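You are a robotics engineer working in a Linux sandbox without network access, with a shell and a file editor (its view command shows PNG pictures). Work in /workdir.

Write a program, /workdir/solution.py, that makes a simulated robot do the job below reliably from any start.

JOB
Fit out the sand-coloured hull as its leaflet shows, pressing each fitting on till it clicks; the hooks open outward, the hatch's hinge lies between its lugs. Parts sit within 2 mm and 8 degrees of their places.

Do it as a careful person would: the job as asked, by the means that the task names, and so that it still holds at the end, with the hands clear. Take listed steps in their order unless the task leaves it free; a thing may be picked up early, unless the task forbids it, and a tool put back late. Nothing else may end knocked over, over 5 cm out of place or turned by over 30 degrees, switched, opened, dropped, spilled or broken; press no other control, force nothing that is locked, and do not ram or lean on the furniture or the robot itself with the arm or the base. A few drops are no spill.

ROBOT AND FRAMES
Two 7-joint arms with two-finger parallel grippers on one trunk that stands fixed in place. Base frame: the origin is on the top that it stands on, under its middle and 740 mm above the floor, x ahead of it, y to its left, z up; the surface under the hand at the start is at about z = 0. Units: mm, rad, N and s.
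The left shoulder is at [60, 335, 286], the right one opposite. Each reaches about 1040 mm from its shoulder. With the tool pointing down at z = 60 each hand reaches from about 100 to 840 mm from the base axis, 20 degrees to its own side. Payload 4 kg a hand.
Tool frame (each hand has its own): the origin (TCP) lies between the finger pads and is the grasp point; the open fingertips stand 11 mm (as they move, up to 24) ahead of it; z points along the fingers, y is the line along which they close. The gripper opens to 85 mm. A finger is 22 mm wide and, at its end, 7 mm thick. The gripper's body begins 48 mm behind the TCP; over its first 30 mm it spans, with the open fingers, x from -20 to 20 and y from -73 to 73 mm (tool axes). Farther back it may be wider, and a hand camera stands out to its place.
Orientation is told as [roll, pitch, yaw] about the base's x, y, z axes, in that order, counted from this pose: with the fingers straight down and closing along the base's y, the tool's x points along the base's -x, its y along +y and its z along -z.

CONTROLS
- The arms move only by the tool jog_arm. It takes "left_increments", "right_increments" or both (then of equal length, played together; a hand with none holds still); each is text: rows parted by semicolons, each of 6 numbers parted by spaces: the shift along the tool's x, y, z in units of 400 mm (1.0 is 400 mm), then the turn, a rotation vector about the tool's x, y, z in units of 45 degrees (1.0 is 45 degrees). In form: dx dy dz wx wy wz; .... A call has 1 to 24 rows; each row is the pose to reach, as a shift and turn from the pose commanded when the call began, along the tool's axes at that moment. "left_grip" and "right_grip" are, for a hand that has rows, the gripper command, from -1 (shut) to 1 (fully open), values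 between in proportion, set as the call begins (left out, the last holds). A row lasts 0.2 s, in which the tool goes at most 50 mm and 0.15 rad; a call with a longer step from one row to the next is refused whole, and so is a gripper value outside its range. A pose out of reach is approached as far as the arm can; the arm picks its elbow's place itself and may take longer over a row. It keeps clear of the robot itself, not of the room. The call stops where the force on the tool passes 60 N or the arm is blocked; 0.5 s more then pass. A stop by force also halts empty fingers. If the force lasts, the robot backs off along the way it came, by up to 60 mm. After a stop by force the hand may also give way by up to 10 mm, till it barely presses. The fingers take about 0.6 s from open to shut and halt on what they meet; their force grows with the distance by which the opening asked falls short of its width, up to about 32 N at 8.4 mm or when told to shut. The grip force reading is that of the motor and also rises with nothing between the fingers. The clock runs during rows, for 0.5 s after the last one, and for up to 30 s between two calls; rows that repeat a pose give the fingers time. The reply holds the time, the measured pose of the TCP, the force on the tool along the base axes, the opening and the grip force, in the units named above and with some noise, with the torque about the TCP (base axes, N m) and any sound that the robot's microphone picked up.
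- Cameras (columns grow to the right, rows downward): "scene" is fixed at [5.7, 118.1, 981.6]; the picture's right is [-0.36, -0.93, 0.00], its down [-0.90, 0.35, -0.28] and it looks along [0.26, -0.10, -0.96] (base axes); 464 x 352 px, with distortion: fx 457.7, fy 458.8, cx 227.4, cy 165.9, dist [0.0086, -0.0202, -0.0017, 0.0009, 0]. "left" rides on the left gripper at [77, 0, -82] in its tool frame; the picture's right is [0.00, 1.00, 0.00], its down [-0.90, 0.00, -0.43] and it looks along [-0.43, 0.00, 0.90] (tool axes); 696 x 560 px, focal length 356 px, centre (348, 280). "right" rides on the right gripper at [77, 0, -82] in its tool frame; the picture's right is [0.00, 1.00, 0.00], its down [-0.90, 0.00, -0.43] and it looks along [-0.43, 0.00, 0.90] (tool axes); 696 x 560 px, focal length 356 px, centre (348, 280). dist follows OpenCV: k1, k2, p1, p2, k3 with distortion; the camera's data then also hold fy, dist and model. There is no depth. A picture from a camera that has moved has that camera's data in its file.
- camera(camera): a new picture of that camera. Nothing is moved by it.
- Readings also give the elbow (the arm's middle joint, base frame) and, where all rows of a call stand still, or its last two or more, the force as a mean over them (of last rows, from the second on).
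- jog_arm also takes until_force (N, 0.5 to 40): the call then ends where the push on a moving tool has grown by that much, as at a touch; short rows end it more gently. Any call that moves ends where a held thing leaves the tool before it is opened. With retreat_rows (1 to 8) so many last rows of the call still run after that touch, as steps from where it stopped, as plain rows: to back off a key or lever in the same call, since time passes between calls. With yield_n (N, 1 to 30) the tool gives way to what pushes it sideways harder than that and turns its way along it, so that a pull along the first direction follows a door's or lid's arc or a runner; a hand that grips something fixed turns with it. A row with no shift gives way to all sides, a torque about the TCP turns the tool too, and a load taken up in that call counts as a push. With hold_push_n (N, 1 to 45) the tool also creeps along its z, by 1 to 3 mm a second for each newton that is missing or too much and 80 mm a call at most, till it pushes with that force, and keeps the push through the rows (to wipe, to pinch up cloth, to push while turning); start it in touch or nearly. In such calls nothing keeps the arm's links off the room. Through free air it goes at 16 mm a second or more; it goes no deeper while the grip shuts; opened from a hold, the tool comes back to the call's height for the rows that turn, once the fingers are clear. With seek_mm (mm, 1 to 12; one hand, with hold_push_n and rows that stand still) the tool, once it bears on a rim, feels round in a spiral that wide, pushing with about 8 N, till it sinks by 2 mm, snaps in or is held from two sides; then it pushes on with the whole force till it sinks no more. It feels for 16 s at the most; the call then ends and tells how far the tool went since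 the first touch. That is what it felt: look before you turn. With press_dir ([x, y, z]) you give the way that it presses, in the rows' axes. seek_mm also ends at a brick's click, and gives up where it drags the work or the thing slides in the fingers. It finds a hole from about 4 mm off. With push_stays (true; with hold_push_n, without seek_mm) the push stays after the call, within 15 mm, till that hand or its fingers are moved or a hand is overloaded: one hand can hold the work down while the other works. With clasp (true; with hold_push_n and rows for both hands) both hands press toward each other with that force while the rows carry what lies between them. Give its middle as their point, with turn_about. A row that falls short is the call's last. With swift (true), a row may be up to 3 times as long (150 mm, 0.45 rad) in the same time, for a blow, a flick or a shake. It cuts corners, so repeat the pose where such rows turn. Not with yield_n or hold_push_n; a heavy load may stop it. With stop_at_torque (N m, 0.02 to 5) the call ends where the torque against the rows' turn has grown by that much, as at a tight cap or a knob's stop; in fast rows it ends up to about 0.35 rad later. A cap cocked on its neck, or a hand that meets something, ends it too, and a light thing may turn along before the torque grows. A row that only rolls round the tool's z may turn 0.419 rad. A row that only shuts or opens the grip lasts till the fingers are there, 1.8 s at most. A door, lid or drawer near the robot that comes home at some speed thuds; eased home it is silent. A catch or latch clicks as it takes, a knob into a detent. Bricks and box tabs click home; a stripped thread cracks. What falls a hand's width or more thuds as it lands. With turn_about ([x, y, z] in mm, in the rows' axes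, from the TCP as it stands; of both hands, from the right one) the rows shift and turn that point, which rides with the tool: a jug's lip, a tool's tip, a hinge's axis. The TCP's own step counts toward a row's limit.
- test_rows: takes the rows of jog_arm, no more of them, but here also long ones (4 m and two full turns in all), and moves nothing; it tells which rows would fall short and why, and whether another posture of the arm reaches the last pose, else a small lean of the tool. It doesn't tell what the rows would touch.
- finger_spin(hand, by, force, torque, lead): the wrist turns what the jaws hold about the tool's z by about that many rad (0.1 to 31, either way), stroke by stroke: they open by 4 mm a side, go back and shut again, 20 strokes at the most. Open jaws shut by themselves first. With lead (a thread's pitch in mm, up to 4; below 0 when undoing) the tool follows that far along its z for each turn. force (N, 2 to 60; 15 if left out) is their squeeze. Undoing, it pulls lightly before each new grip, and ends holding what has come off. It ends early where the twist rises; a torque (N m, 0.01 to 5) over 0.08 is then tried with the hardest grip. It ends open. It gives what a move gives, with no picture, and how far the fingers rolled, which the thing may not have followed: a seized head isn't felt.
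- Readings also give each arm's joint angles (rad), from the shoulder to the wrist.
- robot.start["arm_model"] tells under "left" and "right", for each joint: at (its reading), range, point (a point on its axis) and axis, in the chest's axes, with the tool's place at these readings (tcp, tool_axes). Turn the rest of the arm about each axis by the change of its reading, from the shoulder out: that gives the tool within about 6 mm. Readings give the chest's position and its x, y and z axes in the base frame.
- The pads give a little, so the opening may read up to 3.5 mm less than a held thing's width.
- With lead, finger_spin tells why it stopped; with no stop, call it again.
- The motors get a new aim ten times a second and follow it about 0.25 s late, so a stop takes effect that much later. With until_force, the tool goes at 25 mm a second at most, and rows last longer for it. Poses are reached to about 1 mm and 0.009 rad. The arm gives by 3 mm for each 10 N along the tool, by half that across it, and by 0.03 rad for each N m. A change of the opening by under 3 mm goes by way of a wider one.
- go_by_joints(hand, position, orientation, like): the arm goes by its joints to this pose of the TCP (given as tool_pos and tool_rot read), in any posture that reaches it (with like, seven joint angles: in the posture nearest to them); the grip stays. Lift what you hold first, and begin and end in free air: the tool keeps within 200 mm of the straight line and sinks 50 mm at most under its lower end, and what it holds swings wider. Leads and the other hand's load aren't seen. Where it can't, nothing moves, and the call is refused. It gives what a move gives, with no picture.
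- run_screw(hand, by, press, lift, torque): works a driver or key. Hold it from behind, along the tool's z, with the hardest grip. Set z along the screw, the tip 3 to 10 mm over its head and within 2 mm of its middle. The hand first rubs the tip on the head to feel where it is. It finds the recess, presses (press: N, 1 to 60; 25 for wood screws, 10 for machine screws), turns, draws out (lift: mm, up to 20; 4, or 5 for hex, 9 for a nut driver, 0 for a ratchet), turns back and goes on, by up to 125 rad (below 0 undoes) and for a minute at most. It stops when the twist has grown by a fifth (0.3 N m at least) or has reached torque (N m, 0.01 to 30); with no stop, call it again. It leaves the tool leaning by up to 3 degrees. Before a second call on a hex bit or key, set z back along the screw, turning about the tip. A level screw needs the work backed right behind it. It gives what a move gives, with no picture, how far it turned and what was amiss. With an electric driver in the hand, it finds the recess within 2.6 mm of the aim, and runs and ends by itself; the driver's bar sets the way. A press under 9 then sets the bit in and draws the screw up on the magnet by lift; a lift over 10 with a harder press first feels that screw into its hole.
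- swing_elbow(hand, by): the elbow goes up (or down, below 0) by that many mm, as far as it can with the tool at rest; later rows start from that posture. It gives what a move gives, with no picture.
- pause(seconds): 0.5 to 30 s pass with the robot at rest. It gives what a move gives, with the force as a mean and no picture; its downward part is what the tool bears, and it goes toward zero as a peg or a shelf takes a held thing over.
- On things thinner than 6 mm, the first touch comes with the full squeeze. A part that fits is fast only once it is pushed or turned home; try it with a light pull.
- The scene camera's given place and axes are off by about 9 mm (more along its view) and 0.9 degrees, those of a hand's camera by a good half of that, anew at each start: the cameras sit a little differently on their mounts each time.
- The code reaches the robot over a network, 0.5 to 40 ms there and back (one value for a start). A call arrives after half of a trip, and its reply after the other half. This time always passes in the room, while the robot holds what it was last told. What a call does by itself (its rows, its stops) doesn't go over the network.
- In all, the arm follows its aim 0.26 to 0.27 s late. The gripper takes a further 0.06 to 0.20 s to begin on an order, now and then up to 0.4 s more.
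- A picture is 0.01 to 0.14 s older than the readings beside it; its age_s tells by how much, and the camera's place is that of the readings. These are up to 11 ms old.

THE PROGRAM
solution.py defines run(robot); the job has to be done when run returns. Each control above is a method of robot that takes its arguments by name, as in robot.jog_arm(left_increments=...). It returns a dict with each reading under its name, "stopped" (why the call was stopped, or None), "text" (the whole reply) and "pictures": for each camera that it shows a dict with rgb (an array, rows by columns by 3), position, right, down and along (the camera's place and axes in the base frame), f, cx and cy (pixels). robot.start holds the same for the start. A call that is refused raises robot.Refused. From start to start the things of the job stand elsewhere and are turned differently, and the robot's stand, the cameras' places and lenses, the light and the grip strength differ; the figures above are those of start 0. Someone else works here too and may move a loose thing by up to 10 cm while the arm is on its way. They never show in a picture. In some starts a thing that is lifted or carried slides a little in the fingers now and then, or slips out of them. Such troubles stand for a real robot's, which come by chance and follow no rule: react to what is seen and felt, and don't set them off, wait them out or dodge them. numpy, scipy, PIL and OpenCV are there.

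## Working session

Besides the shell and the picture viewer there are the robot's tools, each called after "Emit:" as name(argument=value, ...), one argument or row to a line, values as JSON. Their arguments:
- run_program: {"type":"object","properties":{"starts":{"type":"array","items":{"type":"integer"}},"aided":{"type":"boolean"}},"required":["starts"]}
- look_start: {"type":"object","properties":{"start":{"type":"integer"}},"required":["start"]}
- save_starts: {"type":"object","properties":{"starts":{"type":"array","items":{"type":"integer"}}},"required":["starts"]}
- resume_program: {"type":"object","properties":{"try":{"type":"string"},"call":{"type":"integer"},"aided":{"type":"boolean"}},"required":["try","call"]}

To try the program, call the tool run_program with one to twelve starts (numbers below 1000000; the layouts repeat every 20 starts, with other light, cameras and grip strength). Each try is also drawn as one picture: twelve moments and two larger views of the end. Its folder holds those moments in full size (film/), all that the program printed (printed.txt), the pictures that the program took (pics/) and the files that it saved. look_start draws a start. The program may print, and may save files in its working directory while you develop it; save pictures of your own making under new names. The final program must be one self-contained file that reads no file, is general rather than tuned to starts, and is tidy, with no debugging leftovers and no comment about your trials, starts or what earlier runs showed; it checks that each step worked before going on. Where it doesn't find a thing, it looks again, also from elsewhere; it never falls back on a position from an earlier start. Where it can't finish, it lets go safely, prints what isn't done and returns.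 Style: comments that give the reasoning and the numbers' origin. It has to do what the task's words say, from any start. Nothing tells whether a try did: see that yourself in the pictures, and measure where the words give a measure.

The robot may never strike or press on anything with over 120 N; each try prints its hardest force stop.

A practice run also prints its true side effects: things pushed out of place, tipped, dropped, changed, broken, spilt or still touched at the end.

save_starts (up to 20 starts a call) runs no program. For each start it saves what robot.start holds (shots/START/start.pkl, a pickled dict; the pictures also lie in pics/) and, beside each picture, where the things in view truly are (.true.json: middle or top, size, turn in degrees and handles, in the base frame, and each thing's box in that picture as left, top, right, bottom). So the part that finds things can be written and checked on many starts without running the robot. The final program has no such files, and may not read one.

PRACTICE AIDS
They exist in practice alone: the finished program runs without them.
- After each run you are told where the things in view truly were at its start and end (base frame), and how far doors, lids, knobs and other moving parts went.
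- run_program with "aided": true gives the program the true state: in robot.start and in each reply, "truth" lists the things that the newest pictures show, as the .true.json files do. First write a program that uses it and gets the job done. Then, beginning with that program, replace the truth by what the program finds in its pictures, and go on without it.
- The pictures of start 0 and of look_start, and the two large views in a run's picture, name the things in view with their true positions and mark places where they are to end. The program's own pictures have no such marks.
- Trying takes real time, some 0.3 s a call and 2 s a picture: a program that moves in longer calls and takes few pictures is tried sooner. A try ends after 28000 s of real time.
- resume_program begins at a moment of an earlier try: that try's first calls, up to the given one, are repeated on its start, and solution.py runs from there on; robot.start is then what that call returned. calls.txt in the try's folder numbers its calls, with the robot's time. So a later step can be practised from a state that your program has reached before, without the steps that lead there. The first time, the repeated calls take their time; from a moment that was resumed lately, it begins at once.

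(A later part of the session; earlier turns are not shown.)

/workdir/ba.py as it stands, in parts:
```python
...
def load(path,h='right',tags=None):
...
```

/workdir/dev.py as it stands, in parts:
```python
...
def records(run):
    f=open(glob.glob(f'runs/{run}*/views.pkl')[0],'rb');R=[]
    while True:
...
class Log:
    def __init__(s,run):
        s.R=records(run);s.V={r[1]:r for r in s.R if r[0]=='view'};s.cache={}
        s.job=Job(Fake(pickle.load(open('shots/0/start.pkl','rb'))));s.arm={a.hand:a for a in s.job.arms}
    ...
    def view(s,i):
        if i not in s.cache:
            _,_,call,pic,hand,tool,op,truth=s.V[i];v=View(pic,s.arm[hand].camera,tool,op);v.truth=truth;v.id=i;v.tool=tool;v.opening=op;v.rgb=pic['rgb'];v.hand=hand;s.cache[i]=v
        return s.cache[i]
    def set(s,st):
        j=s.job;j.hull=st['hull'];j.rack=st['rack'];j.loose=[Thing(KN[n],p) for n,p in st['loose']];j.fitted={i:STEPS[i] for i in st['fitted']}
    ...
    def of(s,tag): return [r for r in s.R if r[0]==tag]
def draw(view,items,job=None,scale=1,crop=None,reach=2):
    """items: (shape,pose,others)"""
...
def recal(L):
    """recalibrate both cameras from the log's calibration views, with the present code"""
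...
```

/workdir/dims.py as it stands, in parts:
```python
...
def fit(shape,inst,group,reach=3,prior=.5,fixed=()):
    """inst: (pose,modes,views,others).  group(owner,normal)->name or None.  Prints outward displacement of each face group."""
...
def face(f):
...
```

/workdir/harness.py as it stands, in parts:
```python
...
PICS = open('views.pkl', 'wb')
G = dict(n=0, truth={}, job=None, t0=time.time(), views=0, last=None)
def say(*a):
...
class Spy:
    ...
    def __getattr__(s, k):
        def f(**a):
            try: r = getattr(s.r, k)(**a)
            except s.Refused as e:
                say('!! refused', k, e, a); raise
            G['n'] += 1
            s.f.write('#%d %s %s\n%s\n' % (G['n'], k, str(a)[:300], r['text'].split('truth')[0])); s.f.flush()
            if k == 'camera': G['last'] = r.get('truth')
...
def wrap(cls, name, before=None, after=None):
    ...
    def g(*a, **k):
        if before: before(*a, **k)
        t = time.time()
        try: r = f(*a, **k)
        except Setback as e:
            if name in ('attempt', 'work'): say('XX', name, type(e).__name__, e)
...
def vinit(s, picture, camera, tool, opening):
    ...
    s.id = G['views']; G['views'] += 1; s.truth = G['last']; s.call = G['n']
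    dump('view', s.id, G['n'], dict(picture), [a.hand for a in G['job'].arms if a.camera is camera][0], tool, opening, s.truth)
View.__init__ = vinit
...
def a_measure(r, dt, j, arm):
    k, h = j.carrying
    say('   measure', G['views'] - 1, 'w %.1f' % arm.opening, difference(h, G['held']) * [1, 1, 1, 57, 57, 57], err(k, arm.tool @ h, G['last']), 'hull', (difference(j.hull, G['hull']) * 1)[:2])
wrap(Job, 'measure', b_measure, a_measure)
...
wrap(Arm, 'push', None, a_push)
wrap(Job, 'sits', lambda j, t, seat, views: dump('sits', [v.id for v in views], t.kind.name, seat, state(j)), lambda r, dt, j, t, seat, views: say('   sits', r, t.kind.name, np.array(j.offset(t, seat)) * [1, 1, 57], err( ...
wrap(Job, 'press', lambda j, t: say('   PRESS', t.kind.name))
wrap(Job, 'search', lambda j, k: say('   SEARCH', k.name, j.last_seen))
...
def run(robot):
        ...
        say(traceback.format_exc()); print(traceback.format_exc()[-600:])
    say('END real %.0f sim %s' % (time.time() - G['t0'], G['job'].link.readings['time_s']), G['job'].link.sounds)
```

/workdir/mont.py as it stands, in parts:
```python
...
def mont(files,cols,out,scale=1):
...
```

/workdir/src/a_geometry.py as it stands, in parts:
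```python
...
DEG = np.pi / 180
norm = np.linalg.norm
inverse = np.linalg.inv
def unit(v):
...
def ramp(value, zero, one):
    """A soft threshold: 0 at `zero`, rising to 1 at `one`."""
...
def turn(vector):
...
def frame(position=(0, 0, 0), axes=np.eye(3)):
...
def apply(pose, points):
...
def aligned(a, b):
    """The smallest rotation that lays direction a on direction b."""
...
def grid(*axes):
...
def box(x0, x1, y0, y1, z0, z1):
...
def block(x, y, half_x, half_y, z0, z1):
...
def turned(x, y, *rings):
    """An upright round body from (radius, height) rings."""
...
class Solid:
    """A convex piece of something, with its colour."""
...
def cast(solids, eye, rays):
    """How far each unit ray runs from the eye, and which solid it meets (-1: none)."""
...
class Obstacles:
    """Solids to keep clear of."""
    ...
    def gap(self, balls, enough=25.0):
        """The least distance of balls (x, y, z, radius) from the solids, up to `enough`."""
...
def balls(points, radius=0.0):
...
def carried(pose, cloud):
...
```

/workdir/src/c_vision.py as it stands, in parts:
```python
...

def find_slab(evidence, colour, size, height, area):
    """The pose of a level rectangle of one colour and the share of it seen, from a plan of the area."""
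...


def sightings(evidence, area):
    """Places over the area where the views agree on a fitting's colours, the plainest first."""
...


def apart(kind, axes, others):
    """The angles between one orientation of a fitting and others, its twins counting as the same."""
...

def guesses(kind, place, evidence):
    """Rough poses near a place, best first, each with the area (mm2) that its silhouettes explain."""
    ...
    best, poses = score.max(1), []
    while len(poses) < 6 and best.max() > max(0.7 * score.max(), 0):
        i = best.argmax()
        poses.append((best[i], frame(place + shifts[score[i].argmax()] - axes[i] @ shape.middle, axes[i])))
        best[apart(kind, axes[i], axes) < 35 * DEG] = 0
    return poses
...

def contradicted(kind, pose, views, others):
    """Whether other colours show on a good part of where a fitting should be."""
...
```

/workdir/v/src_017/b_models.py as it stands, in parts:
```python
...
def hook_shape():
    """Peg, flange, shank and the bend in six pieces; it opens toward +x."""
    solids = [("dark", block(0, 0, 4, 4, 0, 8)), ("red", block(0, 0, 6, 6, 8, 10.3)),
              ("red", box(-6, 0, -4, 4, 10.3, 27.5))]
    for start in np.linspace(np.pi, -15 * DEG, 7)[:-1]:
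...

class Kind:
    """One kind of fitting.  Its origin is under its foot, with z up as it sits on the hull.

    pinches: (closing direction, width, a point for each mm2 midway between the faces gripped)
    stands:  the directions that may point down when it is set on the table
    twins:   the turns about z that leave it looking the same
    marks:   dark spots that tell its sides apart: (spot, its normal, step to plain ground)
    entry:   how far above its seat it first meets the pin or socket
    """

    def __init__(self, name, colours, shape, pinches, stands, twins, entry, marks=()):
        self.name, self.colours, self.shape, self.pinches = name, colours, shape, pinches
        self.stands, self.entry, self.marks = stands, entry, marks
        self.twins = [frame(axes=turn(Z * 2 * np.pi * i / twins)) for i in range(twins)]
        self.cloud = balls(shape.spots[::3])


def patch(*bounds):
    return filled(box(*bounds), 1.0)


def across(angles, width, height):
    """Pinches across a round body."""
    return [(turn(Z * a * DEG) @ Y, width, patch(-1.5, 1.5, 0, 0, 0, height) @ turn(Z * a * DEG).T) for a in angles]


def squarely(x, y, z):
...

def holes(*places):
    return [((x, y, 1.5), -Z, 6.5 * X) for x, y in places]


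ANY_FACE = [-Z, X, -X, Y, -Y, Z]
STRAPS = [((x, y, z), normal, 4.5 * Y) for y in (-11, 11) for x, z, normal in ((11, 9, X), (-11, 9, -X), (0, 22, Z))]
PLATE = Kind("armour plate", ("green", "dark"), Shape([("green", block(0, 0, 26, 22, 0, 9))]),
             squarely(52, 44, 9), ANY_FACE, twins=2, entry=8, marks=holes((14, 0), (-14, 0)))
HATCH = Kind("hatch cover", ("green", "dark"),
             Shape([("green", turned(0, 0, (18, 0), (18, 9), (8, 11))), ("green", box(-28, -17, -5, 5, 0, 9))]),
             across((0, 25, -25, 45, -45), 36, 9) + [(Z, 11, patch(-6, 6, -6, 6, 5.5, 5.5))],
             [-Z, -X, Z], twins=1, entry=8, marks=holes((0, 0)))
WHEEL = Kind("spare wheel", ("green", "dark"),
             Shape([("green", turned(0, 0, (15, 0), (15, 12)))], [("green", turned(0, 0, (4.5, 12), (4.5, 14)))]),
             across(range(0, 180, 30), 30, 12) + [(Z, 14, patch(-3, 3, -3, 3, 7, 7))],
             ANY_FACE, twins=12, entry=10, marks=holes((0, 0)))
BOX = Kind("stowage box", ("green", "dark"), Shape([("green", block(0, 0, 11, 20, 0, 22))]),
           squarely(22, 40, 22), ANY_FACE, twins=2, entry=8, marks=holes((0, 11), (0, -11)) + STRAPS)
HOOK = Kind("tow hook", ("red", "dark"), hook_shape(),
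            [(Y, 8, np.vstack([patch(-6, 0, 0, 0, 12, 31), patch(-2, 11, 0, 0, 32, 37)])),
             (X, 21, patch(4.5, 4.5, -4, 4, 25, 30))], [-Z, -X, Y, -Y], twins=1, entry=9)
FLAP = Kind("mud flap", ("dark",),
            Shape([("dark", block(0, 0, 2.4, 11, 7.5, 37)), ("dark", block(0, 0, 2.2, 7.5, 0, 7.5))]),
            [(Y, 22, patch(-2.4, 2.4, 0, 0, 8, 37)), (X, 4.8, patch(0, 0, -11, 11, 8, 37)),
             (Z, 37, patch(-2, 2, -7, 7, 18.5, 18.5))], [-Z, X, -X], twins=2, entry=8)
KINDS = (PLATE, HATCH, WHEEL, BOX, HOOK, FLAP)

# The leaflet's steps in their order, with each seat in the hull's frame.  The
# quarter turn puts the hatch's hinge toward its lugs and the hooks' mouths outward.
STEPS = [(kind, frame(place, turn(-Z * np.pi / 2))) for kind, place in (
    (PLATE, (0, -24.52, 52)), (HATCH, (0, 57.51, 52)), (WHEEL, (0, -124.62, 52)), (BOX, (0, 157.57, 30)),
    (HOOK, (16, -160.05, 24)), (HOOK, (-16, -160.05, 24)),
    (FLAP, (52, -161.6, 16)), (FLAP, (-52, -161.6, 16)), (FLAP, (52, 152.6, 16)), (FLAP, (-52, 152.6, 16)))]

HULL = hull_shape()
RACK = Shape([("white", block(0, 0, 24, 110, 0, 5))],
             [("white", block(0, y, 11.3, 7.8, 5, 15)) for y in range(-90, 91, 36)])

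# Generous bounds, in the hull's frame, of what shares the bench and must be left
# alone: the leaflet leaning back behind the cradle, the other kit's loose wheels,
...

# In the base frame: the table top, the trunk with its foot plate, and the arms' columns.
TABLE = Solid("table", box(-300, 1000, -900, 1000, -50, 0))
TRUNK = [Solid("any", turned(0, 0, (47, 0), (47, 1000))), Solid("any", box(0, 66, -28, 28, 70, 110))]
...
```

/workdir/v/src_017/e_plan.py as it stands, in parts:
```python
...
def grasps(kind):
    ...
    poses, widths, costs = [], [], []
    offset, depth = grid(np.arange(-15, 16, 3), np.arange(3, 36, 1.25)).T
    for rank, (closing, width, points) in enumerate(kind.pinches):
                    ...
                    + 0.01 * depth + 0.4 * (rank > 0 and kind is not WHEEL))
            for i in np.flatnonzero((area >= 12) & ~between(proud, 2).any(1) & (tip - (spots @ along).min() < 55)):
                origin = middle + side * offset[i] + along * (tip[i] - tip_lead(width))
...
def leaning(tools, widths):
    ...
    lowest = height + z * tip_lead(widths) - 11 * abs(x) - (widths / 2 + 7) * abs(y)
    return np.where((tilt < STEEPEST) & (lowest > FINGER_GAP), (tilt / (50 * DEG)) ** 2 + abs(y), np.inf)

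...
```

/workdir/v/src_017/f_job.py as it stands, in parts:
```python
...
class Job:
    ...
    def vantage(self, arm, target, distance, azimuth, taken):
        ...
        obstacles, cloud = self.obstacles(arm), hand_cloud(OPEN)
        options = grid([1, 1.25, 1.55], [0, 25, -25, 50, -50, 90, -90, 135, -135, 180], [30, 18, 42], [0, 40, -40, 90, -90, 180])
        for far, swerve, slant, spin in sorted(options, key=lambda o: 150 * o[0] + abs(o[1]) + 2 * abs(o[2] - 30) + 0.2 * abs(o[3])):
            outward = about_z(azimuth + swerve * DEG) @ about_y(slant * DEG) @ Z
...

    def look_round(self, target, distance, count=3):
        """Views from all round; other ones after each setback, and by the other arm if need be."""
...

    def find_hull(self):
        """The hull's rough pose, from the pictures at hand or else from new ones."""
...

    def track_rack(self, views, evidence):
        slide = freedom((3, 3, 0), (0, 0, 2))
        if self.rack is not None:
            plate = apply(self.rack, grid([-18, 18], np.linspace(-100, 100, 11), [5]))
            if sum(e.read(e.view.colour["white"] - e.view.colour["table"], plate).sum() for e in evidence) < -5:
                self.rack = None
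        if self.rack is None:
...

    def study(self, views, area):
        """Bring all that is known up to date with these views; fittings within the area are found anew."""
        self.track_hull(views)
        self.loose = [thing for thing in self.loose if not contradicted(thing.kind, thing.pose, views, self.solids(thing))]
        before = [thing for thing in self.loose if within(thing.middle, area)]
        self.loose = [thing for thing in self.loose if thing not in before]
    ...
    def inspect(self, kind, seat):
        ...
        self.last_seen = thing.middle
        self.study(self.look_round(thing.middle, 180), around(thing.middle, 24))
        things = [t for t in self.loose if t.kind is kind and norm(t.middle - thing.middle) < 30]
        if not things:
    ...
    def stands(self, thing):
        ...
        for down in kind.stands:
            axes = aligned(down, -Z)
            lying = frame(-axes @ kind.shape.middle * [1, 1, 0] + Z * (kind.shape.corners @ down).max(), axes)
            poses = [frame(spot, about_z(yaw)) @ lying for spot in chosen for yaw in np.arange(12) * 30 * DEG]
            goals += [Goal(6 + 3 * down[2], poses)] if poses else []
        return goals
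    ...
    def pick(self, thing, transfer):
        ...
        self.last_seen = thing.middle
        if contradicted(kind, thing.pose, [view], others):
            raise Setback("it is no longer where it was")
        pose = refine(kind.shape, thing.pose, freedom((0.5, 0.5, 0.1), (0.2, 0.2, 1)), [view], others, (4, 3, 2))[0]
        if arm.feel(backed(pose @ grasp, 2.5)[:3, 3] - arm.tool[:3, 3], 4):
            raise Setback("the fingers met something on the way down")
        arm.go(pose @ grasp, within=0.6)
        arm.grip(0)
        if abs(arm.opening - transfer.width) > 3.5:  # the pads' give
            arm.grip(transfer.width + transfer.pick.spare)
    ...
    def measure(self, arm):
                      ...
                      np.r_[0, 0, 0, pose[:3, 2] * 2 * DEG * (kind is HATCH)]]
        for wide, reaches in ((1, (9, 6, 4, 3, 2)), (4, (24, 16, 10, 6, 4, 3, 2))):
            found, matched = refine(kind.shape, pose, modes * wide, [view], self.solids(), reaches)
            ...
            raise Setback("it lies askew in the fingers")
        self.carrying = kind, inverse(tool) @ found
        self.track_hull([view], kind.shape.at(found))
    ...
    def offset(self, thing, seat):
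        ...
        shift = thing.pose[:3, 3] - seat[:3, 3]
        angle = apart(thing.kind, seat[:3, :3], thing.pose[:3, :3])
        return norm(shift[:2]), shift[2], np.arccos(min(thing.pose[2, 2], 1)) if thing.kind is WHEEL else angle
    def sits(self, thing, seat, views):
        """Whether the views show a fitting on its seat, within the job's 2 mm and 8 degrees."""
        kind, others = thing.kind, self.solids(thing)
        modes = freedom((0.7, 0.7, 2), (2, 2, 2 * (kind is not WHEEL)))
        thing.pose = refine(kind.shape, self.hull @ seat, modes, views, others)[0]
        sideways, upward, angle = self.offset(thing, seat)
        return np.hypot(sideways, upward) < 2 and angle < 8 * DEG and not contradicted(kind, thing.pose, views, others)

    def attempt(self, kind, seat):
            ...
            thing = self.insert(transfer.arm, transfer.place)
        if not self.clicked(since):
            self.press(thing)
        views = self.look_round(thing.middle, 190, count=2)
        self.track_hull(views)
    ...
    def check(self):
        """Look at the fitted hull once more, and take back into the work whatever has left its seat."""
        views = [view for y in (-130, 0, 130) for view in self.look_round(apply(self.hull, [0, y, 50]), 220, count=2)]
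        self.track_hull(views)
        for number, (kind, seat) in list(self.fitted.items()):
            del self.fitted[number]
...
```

View /workdir/v/a.png

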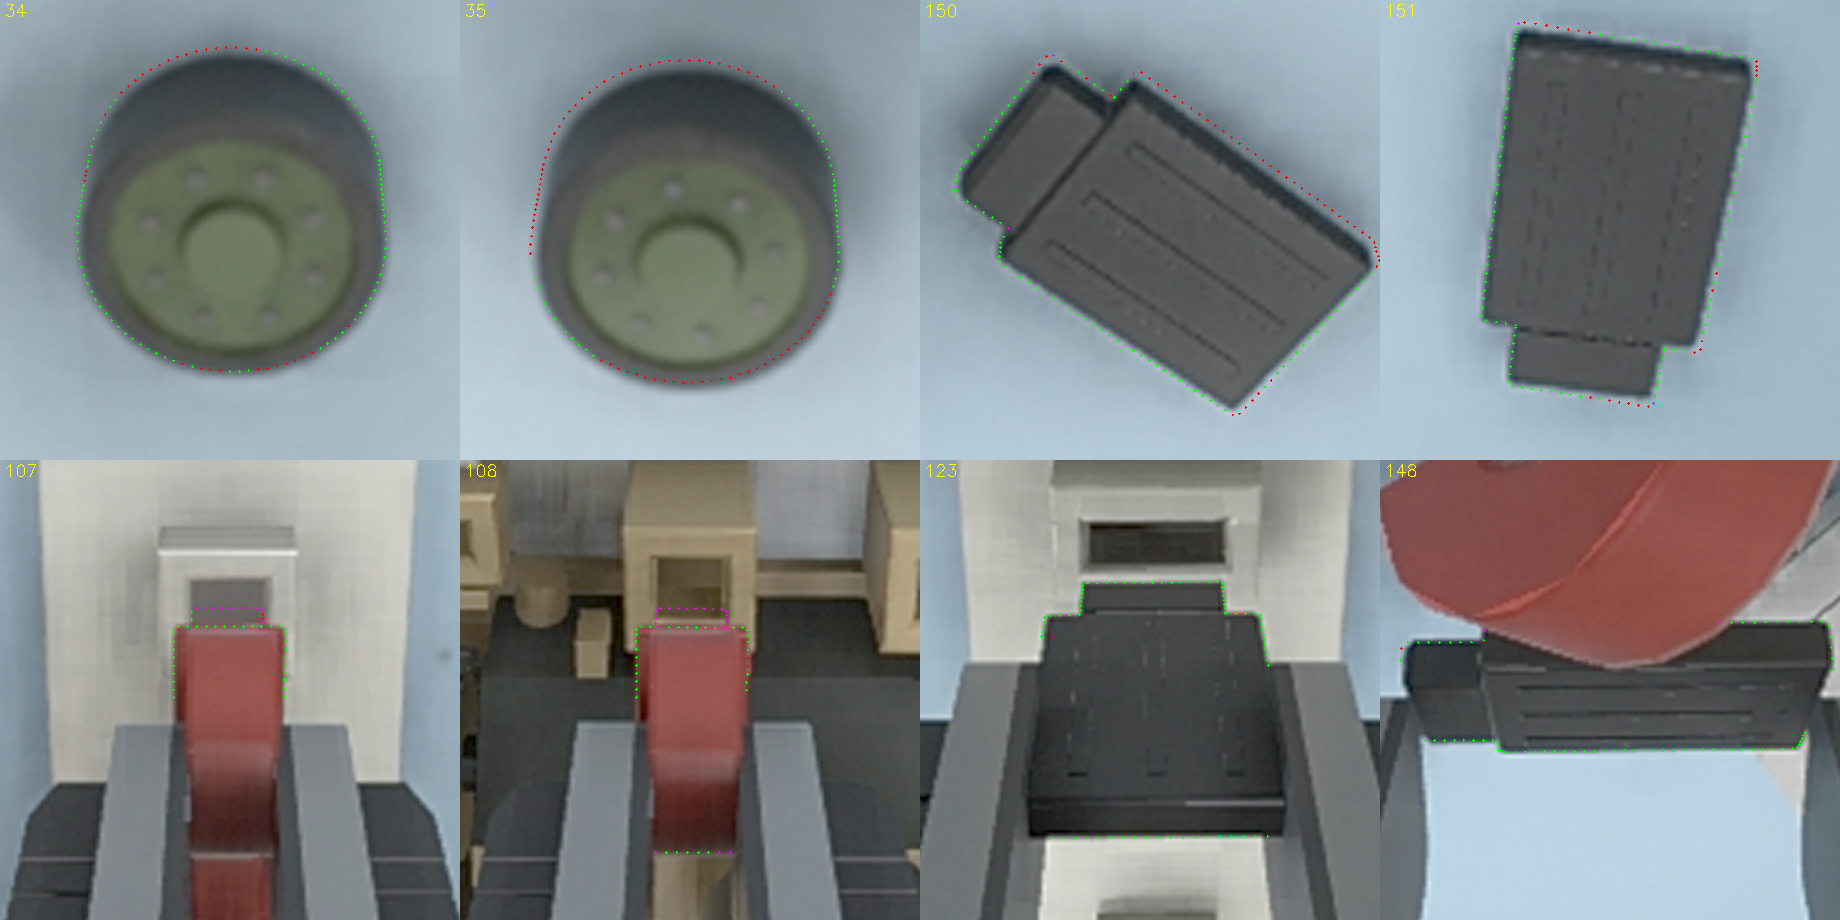

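```bash
cd /workdir; cat > ed.py <<'E'
def sub(f,a,b,n=1):
    f={'A':'src/a_geometry.py','B':'src/b_models.py','C':'src/c_vision.py','D':'src/d_arm.py','E':'src/e_plan.py','F':'src/f_job.py'}.get(f,f)
    s=open(f).read();assert s.count(a)>=1,(f,a);assert n==0 or s.count(a)==1,('many',f,a);open(f,'w').write(s.replace(a,b))
def between(f,a,b,new):
    """replace from the start of a up to (not including) b"""
    f={'A':'src/a_geometry.py','B':'src/b_models.py','C':'src/c_vision.py','D':'src/d_arm.py','E':'src/e_plan.py','F':'src/f_job.py'}.get(f,f)
    s=open(f).read();i=s.index(a);j=s.index(b,i) if b else len(s);open(f,'w').write(s[:i]+new+s[j:])
E
python - <<'E'
from ed import *
sub('B','("red", block(0, 0, 6, 6, 8, 10.3)),','("red", box(-6, 7.8, -5.85, 5.85, 8, 10.5)),')
sub('B','box(-6, 0, -4, 4, 10.3, 27.5)','box(-6, 0, -4, 4, 10.5, 27.5)')
between('B','class Kind:','def patch(','''class Kind:
    """One kind of fitting.  Its origin is under its foot, with z up as it sits on the hull.

    pinches: (closing direction, width, a point for each mm2 midway between the faces gripped)
    stands:  the directions that may point down when it is set on the table
    twins:   how many turns about z leave it looking the same
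    flips:   (axis, count) of the turns that leave only its outline much the same
    marks:   what tells those apart: (spot, its normal, step to plain ground, +1 if dark or -1 if plain)
    entry:   how far above its seat it first meets the pin or socket
    """

    def __init__(self, name, colours, shape, pinches, stands, twins, flips, entry, marks=()):
        self.name, self.colours, self.shape, self.pinches = name, colours, shape, pinches
        self.stands, self.entry, self.marks = stands, entry, marks
        self.twins = [frame(axes=turn(Z * 2 * np.pi * i / twins)) for i in range(twins)]
        rolls = [turn(flips[0] * 2 * np.pi * i / flips[1]) for i in range(flips[1])]
        self.flips = [frame(shape.middle - axes @ shape.middle, axes) for axes in rolls]
        self.cloud = balls(shape.spots[::3])

    def lying(self, down):
        """Its pose on the table with this direction down and its middle over the origin."""
        axes = aligned(down, -Z)
        return frame(-axes @ self.shape.middle * [1, 1, 0] + Z * (self.shape.corners @ unit(down)).max(), axes)


''')
between('B','def holes(','KINDS = ','''def holes(*places):
    return [((x, y, 1.5), -Z, 6.5 * X, 1) for x, y in places]


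def straps():
    """The box's two straps run over its lid and end 2 mm short of its underside."""
    spots = [((s * 11, z), s * X, 1 if z > 2 else -1) for s in (-1, 1) for z in (0.8, 6, 12, 20.5)]
    spots += [((x, 22), Z, 1) for x in (-10, -5, 5, 10)] + [((x, 0), -Z, -1) for x in (-9.5, -6, 6, 9.5)]
    return [((x, y, z), normal, 4.5 * Y, dark) for (x, z), normal, dark in spots for y in (-11, 11)]


ANY_FACE = [-Z, X, -X, Y, -Y, Z]
PLATE = Kind("armour plate", ("green", "dark"), Shape([("green", block(0, 0, 25.9, 21.9, 0, 9))]),
             squarely(52, 44, 9), ANY_FACE, twins=2, flips=(X, 2), entry=8, marks=holes((14, 0), (-14, 0)))
HATCH = Kind("hatch cover", ("green", "dark"),
             Shape([("green", turned(0, 0, (18, 0), (18, 9), (8, 11))), ("green", box(-27.7, -17, -4.7, 4.7, 0.2, 8.8))]),
             across((0, 25, -25, 45, -45), 36, 9) + [(Z, 11, patch(-6, 6, -6, 6, 5.5, 5.5))],
             [-Z, -X, Z], twins=1, flips=(X, 2), entry=8, marks=holes((0, 0)))
WHEEL = Kind("spare wheel", ("green", "dark"),
             Shape([("green", turned(0, 0, (14, 0), (15, 1.2), (15, 12.3), (14.2, 13)))],
                   [("green", turned(0, 0, (4.5, 12), (4.5, 14)))]),
             across(range(0, 180, 30), 30, 13) + [(Z, 14, patch(-3, 3, -3, 3, 7, 7))],
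             [-Z, X, Y, Z], twins=12, flips=(X, 2), entry=10, marks=holes((0, 0)))
BOX = Kind("stowage box", ("green", "dark"), Shape([("green", block(0, 0, 10.9, 19.9, 0, 22))]),
           squarely(22, 40, 22), ANY_FACE, twins=2, flips=(Y, 4), entry=8, marks=straps())
HOOK = Kind("tow hook", ("red", "dark"), hook_shape(),
            [(Y, 8, np.vstack([patch(-6, 0, 0, 0, 12, 31), patch(-2, 11, 0, 0, 32, 37)])),
             (X, 21, patch(4.5, 4.5, -4, 4, 25, 30))],
            [-Z, -X, Y + 0.07 * Z, -Y + 0.07 * Z],  # on its side, the flange props it up by 4 degrees
            twins=1, flips=(X, 1), entry=9)
FLAP = Kind("mud flap", ("dark",),
            Shape([("dark", block(0, 0, 2.15, 10.9, 7.5, 37)), ("dark", block(0, 0, 2.2, 7.5, 0.2, 7.5))]),
            [(Y, 22, patch(-2, 2, 0, 0, 8, 37)), (X, 4.6, patch(0, 0, -11, 11, 8, 37)),
             (Z, 37, patch(-2, 2, -7, 7, 18.5, 18.5))], [-Z, X, -X], twins=2, flips=(X, 2), entry=8)
''')
between('B','RACK = Shape','# Generous','''RACK = Shape([("white", block(0, 0, 24, 111, 0, 2))],
             [("white", block(0, y, 11.3, 7.8, 2, 15)) for y in range(-90, 91, 36)])

''')
# ---- vision
between('C','def find_slab(','def sightings(','''def find_slab(evidence, colour, size, height, area, before=None):
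    """The pose of a level rectangle of one colour and the share of it seen, from a plan of the area.

    A pose known `before` stands unless another one explains clearly more.
    """
    cell = 3.0
    xs, ys, offsets = np.arange(*area[0], cell), np.arange(*area[1], cell), np.arange(-55, 56) * cell

    def votes(points):
        return np.float32(np.clip(sum(e.read(e.votes((colour,)), points) for e in evidence), -1, 1))

    def stencil(angle):  # the rectangle counts for the colour, a rim round it against
        beyond = (abs(grid(offsets, offsets) @ turn(Z * angle)[:2, :2]) - np.array(size) / 2).max(1)
        return np.float32(((beyond < 0) - 0.5 * ((beyond > 0) & (beyond < 8))) / (beyond < 0).sum())

    plan, options = votes(grid(xs, ys, [height])).reshape(len(xs), -1), []
    for angle in np.arange(-90, 90, 3) * DEG:
        score = cv2.filter2D(plan, -1, stencil(angle).reshape(len(offsets), -1), borderType=cv2.BORDER_CONSTANT)
        i, j = np.unravel_index(score.argmax(), score.shape)
        options.append((frame((xs[i], ys[j], 0), turn(Z * angle)), score[i, j]))
    best = max(options, key=lambda option: option[1])
    if before is not None:
        seen = votes(apply(before, grid(offsets, offsets, [height]))) @ stencil(0)
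        if seen > -0.2 and best[1] < max(seen + 0.1, 0.45):
            return before, 1.0
    return best


''')
between('C','def apart(','def guesses(','''def apart(turns, axes, others):
    """The angles between one orientation of a fitting and others, if some turns of it count as the same."""
    traces = [((axes @ same[:3, :3]) * others).sum((-2, -1)) for same in turns]
    return np.arccos(np.clip((np.max(traces, 0) - 1) / 2, -1, 1))


def lookalikes(kind):
    return [flip @ twin for flip in kind.flips for twin in kind.twins]


@functools.cache
def orientations(kind):
    """Outlines a fitting may have: each face, edge or corner of a cube down, turned in steps of 15 degrees."""
    kept, same = np.eye(3)[None], lookalikes(kind)
    for down in sorted(grid(*[[-1, 0, 1]] * 3), key=norm)[1:]:
        for yaw in np.arange(0, 360, 15) * DEG:
            axes = turn(Z * yaw) @ aligned(unit(down), -Z)
            if apart(same, axes, kept).min() > 10 * DEG:
                kept = np.vstack([kept, axes[None]])
    return kept


''')
sub('C','while len(poses) < 6 and best.max() > max(0.7 * score.max(), 0):','while len(poses) < 5 and best.max() > max(0.8 * score.max(), 0):')
sub('C','best[apart(kind, axes[i], axes) < 35 * DEG] = 0','best[apart(lookalikes(kind), axes[i], axes) < 28 * DEG] = 0')
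between('C','def contradicted(',None,'''def agreement(kind, pose, views, others):
    """The share of a fitting's place that shows its colours; a glimpse of it counts for little."""
    like = np.concatenate([sample(v.likeness(kind.colours), covered(kind, pose, v, others)) for v in views])
    return (like.sum() + 50) / (len(like) + 50)


def markings(kind, pose, views, others):
    """From -1 to 1: how well the holes and straps that should be in sight agree with the pictures."""
    if not kind.marks:
        return 0
    spots, normals, steps, dark = (np.array(column, float) for column in zip(*kind.marks))
    points = apply(pose, [spots, spots + steps, spots - steps])
    total, weight = 0, 0.5
    for view in views:
        sight, pixels = points - view.eye, view.project(points)
        reach = cast(others + view.fingers, view.eye, unit(sight).reshape(-1, 3))[0].reshape(3, -1)
        facing = -(unit(sight[0]) * (normals @ pose[:3, :3].T)).sum(1)
        trust = np.maximum(facing - 0.2, 0) * (view.shows(pixels) & (reach > norm(sight, axis=2))).all(0)
        mark, *ground = sample(view.image, pixels)[..., 1]
        total += trust @ (dark * (2 * ramp(mark / (np.min(ground, 0) + 0.01), 0.97, 0.75) - 1))
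        weight += trust.sum()
    return total / weight


def settled(kind, pose):
    """The pose in which a fitting lies squarely on the table, if it nearly does; else None."""
    down = min(kind.stands, key=lambda direction: pose[2, :3] @ direction)
    lying, middle = kind.lying(down), apply(pose, kind.shape.middle)
    if pose[2, :3] @ unit(down) > -np.cos(15 * DEG) or abs(middle[2] - apply(lying, kind.shape.middle)[2]) > 3:
        return None
    return frame(middle * [1, 1, 0], aligned(pose[:3, :3] @ down, -Z) @ pose[:3, :3] @ lying[:3, :3].T) @ lying


def recognise(kinds, place, evidence, others):
    """The (kind, pose) that best explains what the views show at a place, or None."""
    near = place + grid(*[[-4, 0, 4]] * 3)
    evidence = [e for e in evidence if e.read(e.votes(("green", "red", "dark")), near).max() > 0.4]
    evidence = sorted(evidence, key=lambda e: norm(e.view.eye - place))[:4]
    views = [e.view for e in evidence]
    if len(views) < 2:
        return None
    share = {c: np.mean([e.read(e.fresh[c], near) for e in evidence]) for c in ("green", "red", "dark")}
    shown = {c for c in share if share[c] > 0.12 * sum(share.values())}
    rough = [(area, kind, pose) for kind in kinds
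             if kind.colours[0] in shown or kind is WHEEL and "dark" in shown  # its tyre may be all that shows
             for area, pose in guesses(kind, place, evidence)]
    supports = Obstacles([solid for solid in others if solid.colour != "any"] + [TABLE])

    def tried(kind, pose, shift, spin, reaches):
        """(merit, kind, pose): the area explained, the more the better its edges and marks agree."""
        modes = freedom(shift, spin, pivot=pose[:3, :3] @ kind.shape.middle)
        pose, matched = refine(kind.shape, pose, modes, views, others, reaches)
        votes = np.concatenate([sample(e.votes(kind.colours), covered(kind, pose, e.view, others)) for e in evidence])
        if matched < 0.35 or votes.sum() < 0.4 * len(votes) or supports.gap(carried(pose, kind.cloud)) > 5:
            return 0, kind, pose
        return votes.sum() * (0.5 + matched) * (1 + 0.25 * markings(kind, pose, views, others)), kind, pose

    def best(options):
        return max(options, key=lambda option: option[0], default=(0, None, None))

    options = [tried(kind, pose, 4, 10, (8, 6, 4, 3, 2)) for area, kind, pose in rough
               if area > 0.7 * max(r[0] for r in rough)]
    merit, kind, pose = best(options)
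    if merit == 0:
        return None
    for flip in kind.flips:
        # A thing is far likelier to lie squarely than a little askew, and upright than on its back.
        options.append(tried(kind, pose @ flip, 1.5, 4, (4, 3, 2)))
        square = settled(kind, options[-1][2])
        if square is not None:
            merit, _, square = tried(kind, square, (1.5, 1.5, 0.1), (0.1, 0.1, 4), (4, 3, 2))
            options.append((merit * (1.12 + 0.03 * square[2, 2]), kind, square))
    return best(options)[1:]
''')
# ---- plan
sub('E','offset, depth = grid(np.arange(-15, 16, 3), np.arange(3, 36, 1.25)).T','offset, depth = grid(np.arange(-15, 16, 3), np.r_[2.5:10:0.5, 10:36:1.5]).T')
sub('E','(lowest > FINGER_GAP)','(lowest > FINGER_GAP + TABLE.high[2])')
sub('E','(area >= 12)','(area >= 10)')
sub('B','''# In the base frame: the table top, the trunk with its foot plate, and the arms' columns.
TABLE = Solid("table", box(-300, 1000, -900, 1000, -50, 0))''','''# In the base frame: the table top, the trunk with its foot plate, and the arms' columns.  The table is
# set a little low, since the fingertips must come right down to it for a flap that lies flat.
TABLE = Solid("table", box(-300, 1000, -900, 1000, -50, -0.8))''')
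# ---- job
between('F','    def track_rack(','    def study(','''    def track_rack(self, views, evidence):
        pose, seen = find_slab(evidence, "white", (48, 222), 2, self.bench, self.rack)
        slide = freedom((0.3, 0.3, 0), (0, 0, 0.2)) if pose is self.rack else freedom((3, 3, 0), (0, 0, 2))
        self.rack = refine(RACK, pose, slide, views, self.solids(RACK), (6, 4, 3))[0] if seen > 0.45 else None

''')
sub('F','if not contradicted(thing.kind, thing.pose, views, self.solids(thing))]','if agreement(thing.kind, thing.pose, views, self.solids(thing)) > 0.4]')
between('F','    def look_round(','    def find_hull(','''    def look_round(self, target, distance, azimuths=(60, 180, 300)):
        """Views from several sides; other ones after each setback, and by the other arm if need be."""
        azimuths = np.array(azimuths) + (0, 20, -20, 45)[self.setbacks % 4]
        for arm in list(self.arms):
            self.use(arm)
            facing = np.arctan2(*arm.tool[1::-1, 0]) / DEG % 360
            views = self.look(arm, target, distance, azimuths[::1 if facing < azimuths.mean() else -1])
            if len(views) >= 2:
                return views
        raise Setback("no view of the place")

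''')
sub('F','''        self.study(self.look_round(thing.middle, 180), around(thing.middle, 24))
''','''        side = np.arctan2(*thing.pose[1::-1, 1]) / DEG % 180  # square to its y, the box shows its straps
        self.study(self.look_round(thing.middle, 180, side + np.array([0, 90, 180]) + 90 * (1 - 2 * (side > 90))),
                   around(thing.middle, 24))
''')
sub('F','[30, 18, 42], [0, 40','[35, 22, 45], [0, 40')
sub('F','2 * abs(o[2] - 30)','2 * abs(o[2] - 35)')
between('F','''            axes = aligned(down, -Z)
            lying =''','            goals += [Goal(6','''            poses = [frame(spot, about_z(yaw * DEG)) @ kind.lying(down) for spot in chosen for yaw in range(0, 360, 30)]
''')
between('F','        if contradicted(kind, thing.pose, [view], others):','        if arm.feel(backed(pose','''        pose, matched = refine(kind.shape, thing.pose, freedom((0.5, 0.5, 0.1), (0.2, 0.2, 1)), [view], others, (4, 3, 2))
        if matched < 0.15 or agreement(kind, pose, [view], others) < 0.7:
            raise Setback("it is no longer where it was")
''')
sub('F','        arm.grip(0)\n        if abs(arm.opening','        arm.grip(max(transfer.width - 9, 0))  # the full squeeze, but no further should it pop out\n        if abs(arm.opening')
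between('F','        for wide, reaches in ((1, (9','        self.carrying = kind, inverse(tool) @ found','''        others = self.solids()
        found, matched = refine(kind.shape, pose, modes, [view], others, (9, 6, 4, 3, 2))
        if matched < 0.6:
            far, more = refine(kind.shape, pose, 3 * modes, [view], others, (24, 16, 10, 6, 4, 3, 2))
            found = far if more > matched + 0.15 else found
        if agreement(kind, found, [view], others) < 0.7:
            raise Setback("it lies askew in the fingers")
''')
sub('F','angle = apart(thing.kind, seat[:3, :3], thing.pose[:3, :3])','angle = apart(thing.kind.twins, seat[:3, :3], thing.pose[:3, :3])')
sub('F','''        return np.hypot(sideways, upward) < 2 and angle < 8 * DEG and not contradicted(kind, thing.pose, views, others)''',
'''        return max(sideways, upward) < 2 and angle < 8 * DEG and agreement(kind, thing.pose, views, others) > 0.7''')
between('F','        views = self.look_round(thing.middle, 190, count=2)','        if not self.clicked(since):\n            raise','''        if not self.sits(thing, seat, [self.arms[0].view()]):  # if in doubt from here, look from two sides
            if not self.sits(thing, seat, self.look_round(thing.middle, 190, (120, 240))):
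                raise Setback("it does not sit on its place")
''')
sub('F','''        kind, others = thing.kind, self.solids(thing)
        modes = freedom((0.7, 0.7, 2)''','''        self.track_hull(views)
        kind, others = thing.kind, self.solids(thing)
        modes = freedom((0.7, 0.7, 2)''')
sub('F','''220, count=2)]
        self.track_hull(views)
''','''220, (120, 240))]
''')
# ---- harness
H='harness.py'
sub(H,"G['n'], dict(picture), [a","G['n'], {k: v for k, v in picture.items() if k != 'rgb'}, [a")
sub(H,"            try: r = getattr(s.r, k)(**a)\n","            t = time.time()\n            try: r = getattr(s.r, k)(**a)\n")
sub(H,"            G['n'] += 1\n","            G['n'] += 1; G['real'][k] = G['real'].get(k, 0) + time.time() - t\n")
sub(H,"G = dict(n=0,","G = dict(real={}, n=0,")
sub(H,"G['job'].link.sounds)","G['job'].link.sounds, {k: round(v) for k, v in G['real'].items()})")
sub(H,"wrap(Job, 'press',","""wrap(globals(), 'refine', None, lambda r, dt, shape, *a, **k: shape is not HULL and G.update(matched=r[1]))
wrap(globals(), 'agreement', None, lambda r, dt, *a: G.update(agree=r))
def b_feel(arm, shift, force):
    if force == 4: say('   pickview', G['views'] - 1, 'm %.2f a %.2f' % (G['matched'], G['agree']))
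wrap(Arm, 'feel', b_feel)
wrap(Job, 'press',""")
sub(H,"'w %.1f' % arm.opening,","'w %.1f m %.2f a %.2f' % (arm.opening, G['matched'], G['agree']),")
sub(H,"say('   sits', r, t.kind.name,","say('   sits', r, [v.id for v in views][:2], 'm %.2f a %.2f' % (G['matched'], G['agree']), t.kind.name,")
sub('dev.py',"truth=s.V[i];v=View(","truth=s.V[i]\n            if 'rgb' not in pic: pic=dict(pic,rgb=cv2.imread(s.files[tuple(np.round(pic['position'],1))+(hand,)])[:,:,::-1].copy())\n            v=View(")
sub('dev.py',"        s.R=records(run);","        s.dir=glob.glob(f'runs/{run}' if 'start' in run else f'runs/{run}*')[0];s.files={tuple(np.round(json.load(open(f))['position'],1))+(f[:-5].split('_')[-1],):f[:-5]+'.png' for f in glob.glob(s.dir+'/pics/*.json')}\n        s.R=records(s.dir);")
sub('dev.py',"open(glob.glob(f'runs/{run}*/views.pkl')[0],'rb')","open(run+'/views.pkl','rb')")
E
./build.sh; cat > t6.py <<'E'
# replay the studies of a log with the present code
from dev import *
L=Log(sys.argv[1]);ids=[int(a) for a in sys.argv[2:]]
if sys.argv[1]=='017': recal(L)
TRUE_MID = {'hatch cover': [-5, 0, 5.5]}
def err(kind, pose, truth):
    c = apply(pose, TRUE_MID.get(kind.name, kind.shape.middle))
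    T = [t for t in truth or [] if kind.name in t['name']]
    if not T: return 'no truth yaw %.0f tilt %.0f'%(np.arctan2(pose[1, 0], pose[0, 0]) / DEG, np.arccos(np.clip(pose[2, 2], -1, 1)) / DEG)
    t = min(T, key=lambda t: norm(t['centre'] - c))
    return 'err %s yaw %.0f/%.0f tilt %.0f/%s' % ((c - t['centre']).round(1), np.arctan2(pose[1, 0], pose[0, 0]) / DEG, t['yaw'], np.arccos(np.clip(pose[2, 2], -1, 1)) / DEG, t['tilt'])
rack=None
for _,vs,area,st in L.of('study'):
    if ids and vs[0] not in ids: continue
    j=L.set(st);V=[L.view(i) for i in vs];old=list(j.loose)
    if rack is not None: j.rack=rack
    t=time.time();j.study(V,area);rack=j.rack
    print(vs[0],'%.1fs'%(time.time()-t),'rack',j.rack is not None and j.rack[:2,3],'n',len(old),len(j.loose))
    for t in j.loose:
        if t not in old: print('    +',t.kind.name,t.middle.round(1),err(t.kind,t.pose,[x for v in V for x in v.truth or []][::-1]))
    for i in vs: L.cache.pop(i,None)
E
python t6.py 017 8 16 26 34 50 61 71 83 89 95 103 111 119 124 135 150 160
```

```text
8 13.9s rack [283.65 228.15] n 0 10
    + armour plate [205.6 228.1   4.9] err [-0.4  0.1 -0.1] yaw 4/-176 tilt 0/0
    + hatch cover [ 273.7 -116.7    5.7] err [-0.1  0.2 -0.3] yaw 142/142 tilt 0/0
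    + stowage box [178.3  56.1  11.2] err [-0.7  0.1  0.2] yaw 5/-175 tilt 0/0
    + spare wheel [ 162.1 -157.     7.2] err [-0.9  0.   0.2] yaw 1/144 tilt 0/0
    + mud flap [283.  245.5  27.8] err [ 0.  -0.5  0.8] yaw 95/-85 tilt 0/0
    + mud flap [279.8 281.3  27.6] err [-0.2  0.3  0.6] yaw 95/-85 tilt 0/0
    + mud flap [286.1 209.6  27.7] err [ 0.1 -0.4  0.7] yaw 95/-85 tilt 0/0
    + mud flap [276.6 317.   27.4] err [-0.4 -0.   0.4] yaw 97/-85 tilt 1/0
    + tow hook [289.4 170.4  27.2] err [-0.6  0.4  1.2] yaw -85/-85 tilt 0/0
    + tow hook [292.5 134.3  27. ] err [-0.5  0.3  1. ] yaw -85/-85 tilt 0/0
16 1.8s rack [285.67 228.17] n 10 10
    + armour plate [206.3 227.8   5. ] err [ 0.3 -0.2 -0. ] yaw 4/-176 tilt 0/0
26 2.0s rack [285.04 228.12] n 9 9
    + hatch cover [ 273.7 -116.6    5.6] err [-0.2  0.4 -0.4] yaw 142/142 tilt 0/0
34 1.3s rack [285.2  228.13] n 8 8
    + spare wheel [ 162.9 -156.7    7.3] err [-0.1  0.3  0.3] yaw -3/144 tilt 0/0
50 1.4s rack [286.67 229.79] n 7 7
    + stowage box [179.1  56.1  11.1] err [0.1 0.1 0.1] yaw 5/-175 tilt 0/0
61 1.0s rack [287.51 230.01] n 6 6
    + stowage box [223.3 -31.8  11.1] err [0.3 0.2 0.1] yaw 87/-151 tilt 90/90
71 1.4s rack [286.83 232.07] n 6 6
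    + stowage box [223.4 -30.9  11.1] err [-0.6  0.1  0.1] yaw 1/-150 tilt 90/90
83 1.4s rack [286.38 232.77] n 6 6
    + stowage box [223.5 -31.1  11.3] err [-0.5 -0.1  0.3] yaw -150/30 tilt 180/180
89 1.3s rack [285.83 233.16] n 6 6
    + stowage box [ 226.5 -105.8   11.3] err [-0.5  0.2  0.3] yaw 91/-31 tilt 90/90
95 1.4s rack [285.85 234.04] n 6 6
    + stowage box [225.7 -44.7  11.3] err [-0.3  0.3  0.3] yaw -143/150 tilt 90/90
103 1.6s rack [284.88 230.48] n 5 5
    + tow hook [292.9 134.3  27.2] err [-0.1  0.3  1.2] yaw -84/-85 tilt 0/0
111 1.4s rack [283.55 228.61] n 4 4
    + tow hook [289.5 169.4  26.9] err [0.5 0.4 0.9] yaw -84/-85 tilt 0/0
119 1.2s rack [283.28 227.4 ] n 3 3
    + mud flap [285.8 208.8  27.1] err [-0.2 -0.2  0.1] yaw 96/-85 tilt 1/0
124 1.2s rack [281.92 227.3 ] n 2 3
    + mud flap [ 477.9 -138.7    8.9] err [-0.1  0.3  0.9] yaw -91/-90 tilt 76/77
135 1.0s rack [281.92 227.3 ] n 4 4
    + mud flap [ 477.8 -138.7    8.5] err [-0.2  0.3  0.5] yaw -87/-90 tilt 77/77
150 1.1s rack [286.88 236.67] n 4 4
    + mud flap [225.8 -45.7   2.5] err [-0.2  0.3  0.5] yaw 10/-120 tilt 90/90
160 1.2s rack [287.13 235.24] n 3 4
    + mud flap [254.5 -10.2   2.4] err [-0.5 -0.2  0.4] yaw 70/-126 tilt 90/90
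```

```bash
cd /workdir; python - <<'E'
from dims import *
L=Log('017');recal(L)
S={r[1][0]:r for r in L.of('studied')}
j=L.set(S[8][2]);j.rack=frame([284.8,228,0],about_z(5*DEG))
sym=lambda f:(face(f) or '?')[1] if face(f) and face(f)[1]!='z' else face(f)
for ids in (range(8,16),(16,17,18),(103,104,105)):
    fit(RACK,[(j.rack,freedom((.5,.5,.1),(0,0,.5)),[L.view(i) for i in ids],j.solids(RACK))],lambda o,f:sym(f),5,2.)
ims=[]
for i in (17,103,51,61,72,151):
    v=L.view(i);im=draw(v,[(RACK,j.rack,j.solids(RACK))],scale=1.5,crop=(j.rack[:3,3],200));ims.append(im)
mont(ims,3,'v/a.png')
E
```

```text
  n 2483 med 1.20 -> 0.18 bias -0.06 +z +3.35(0.17) -z -4.56(0.21) x -0.37(0.08) y -1.52(0.10)
  n 1037 med 0.95 -> 0.26 bias -0.14 +z +2.50(0.18) -z -4.00(0.15) x +0.09(0.05) y -0.31(0.13)
  n 875 med 0.59 -> 0.18 bias -0.01 +z +3.32(0.17) -z -5.05(0.33) x -0.20(0.09) y -0.78(0.26)
```

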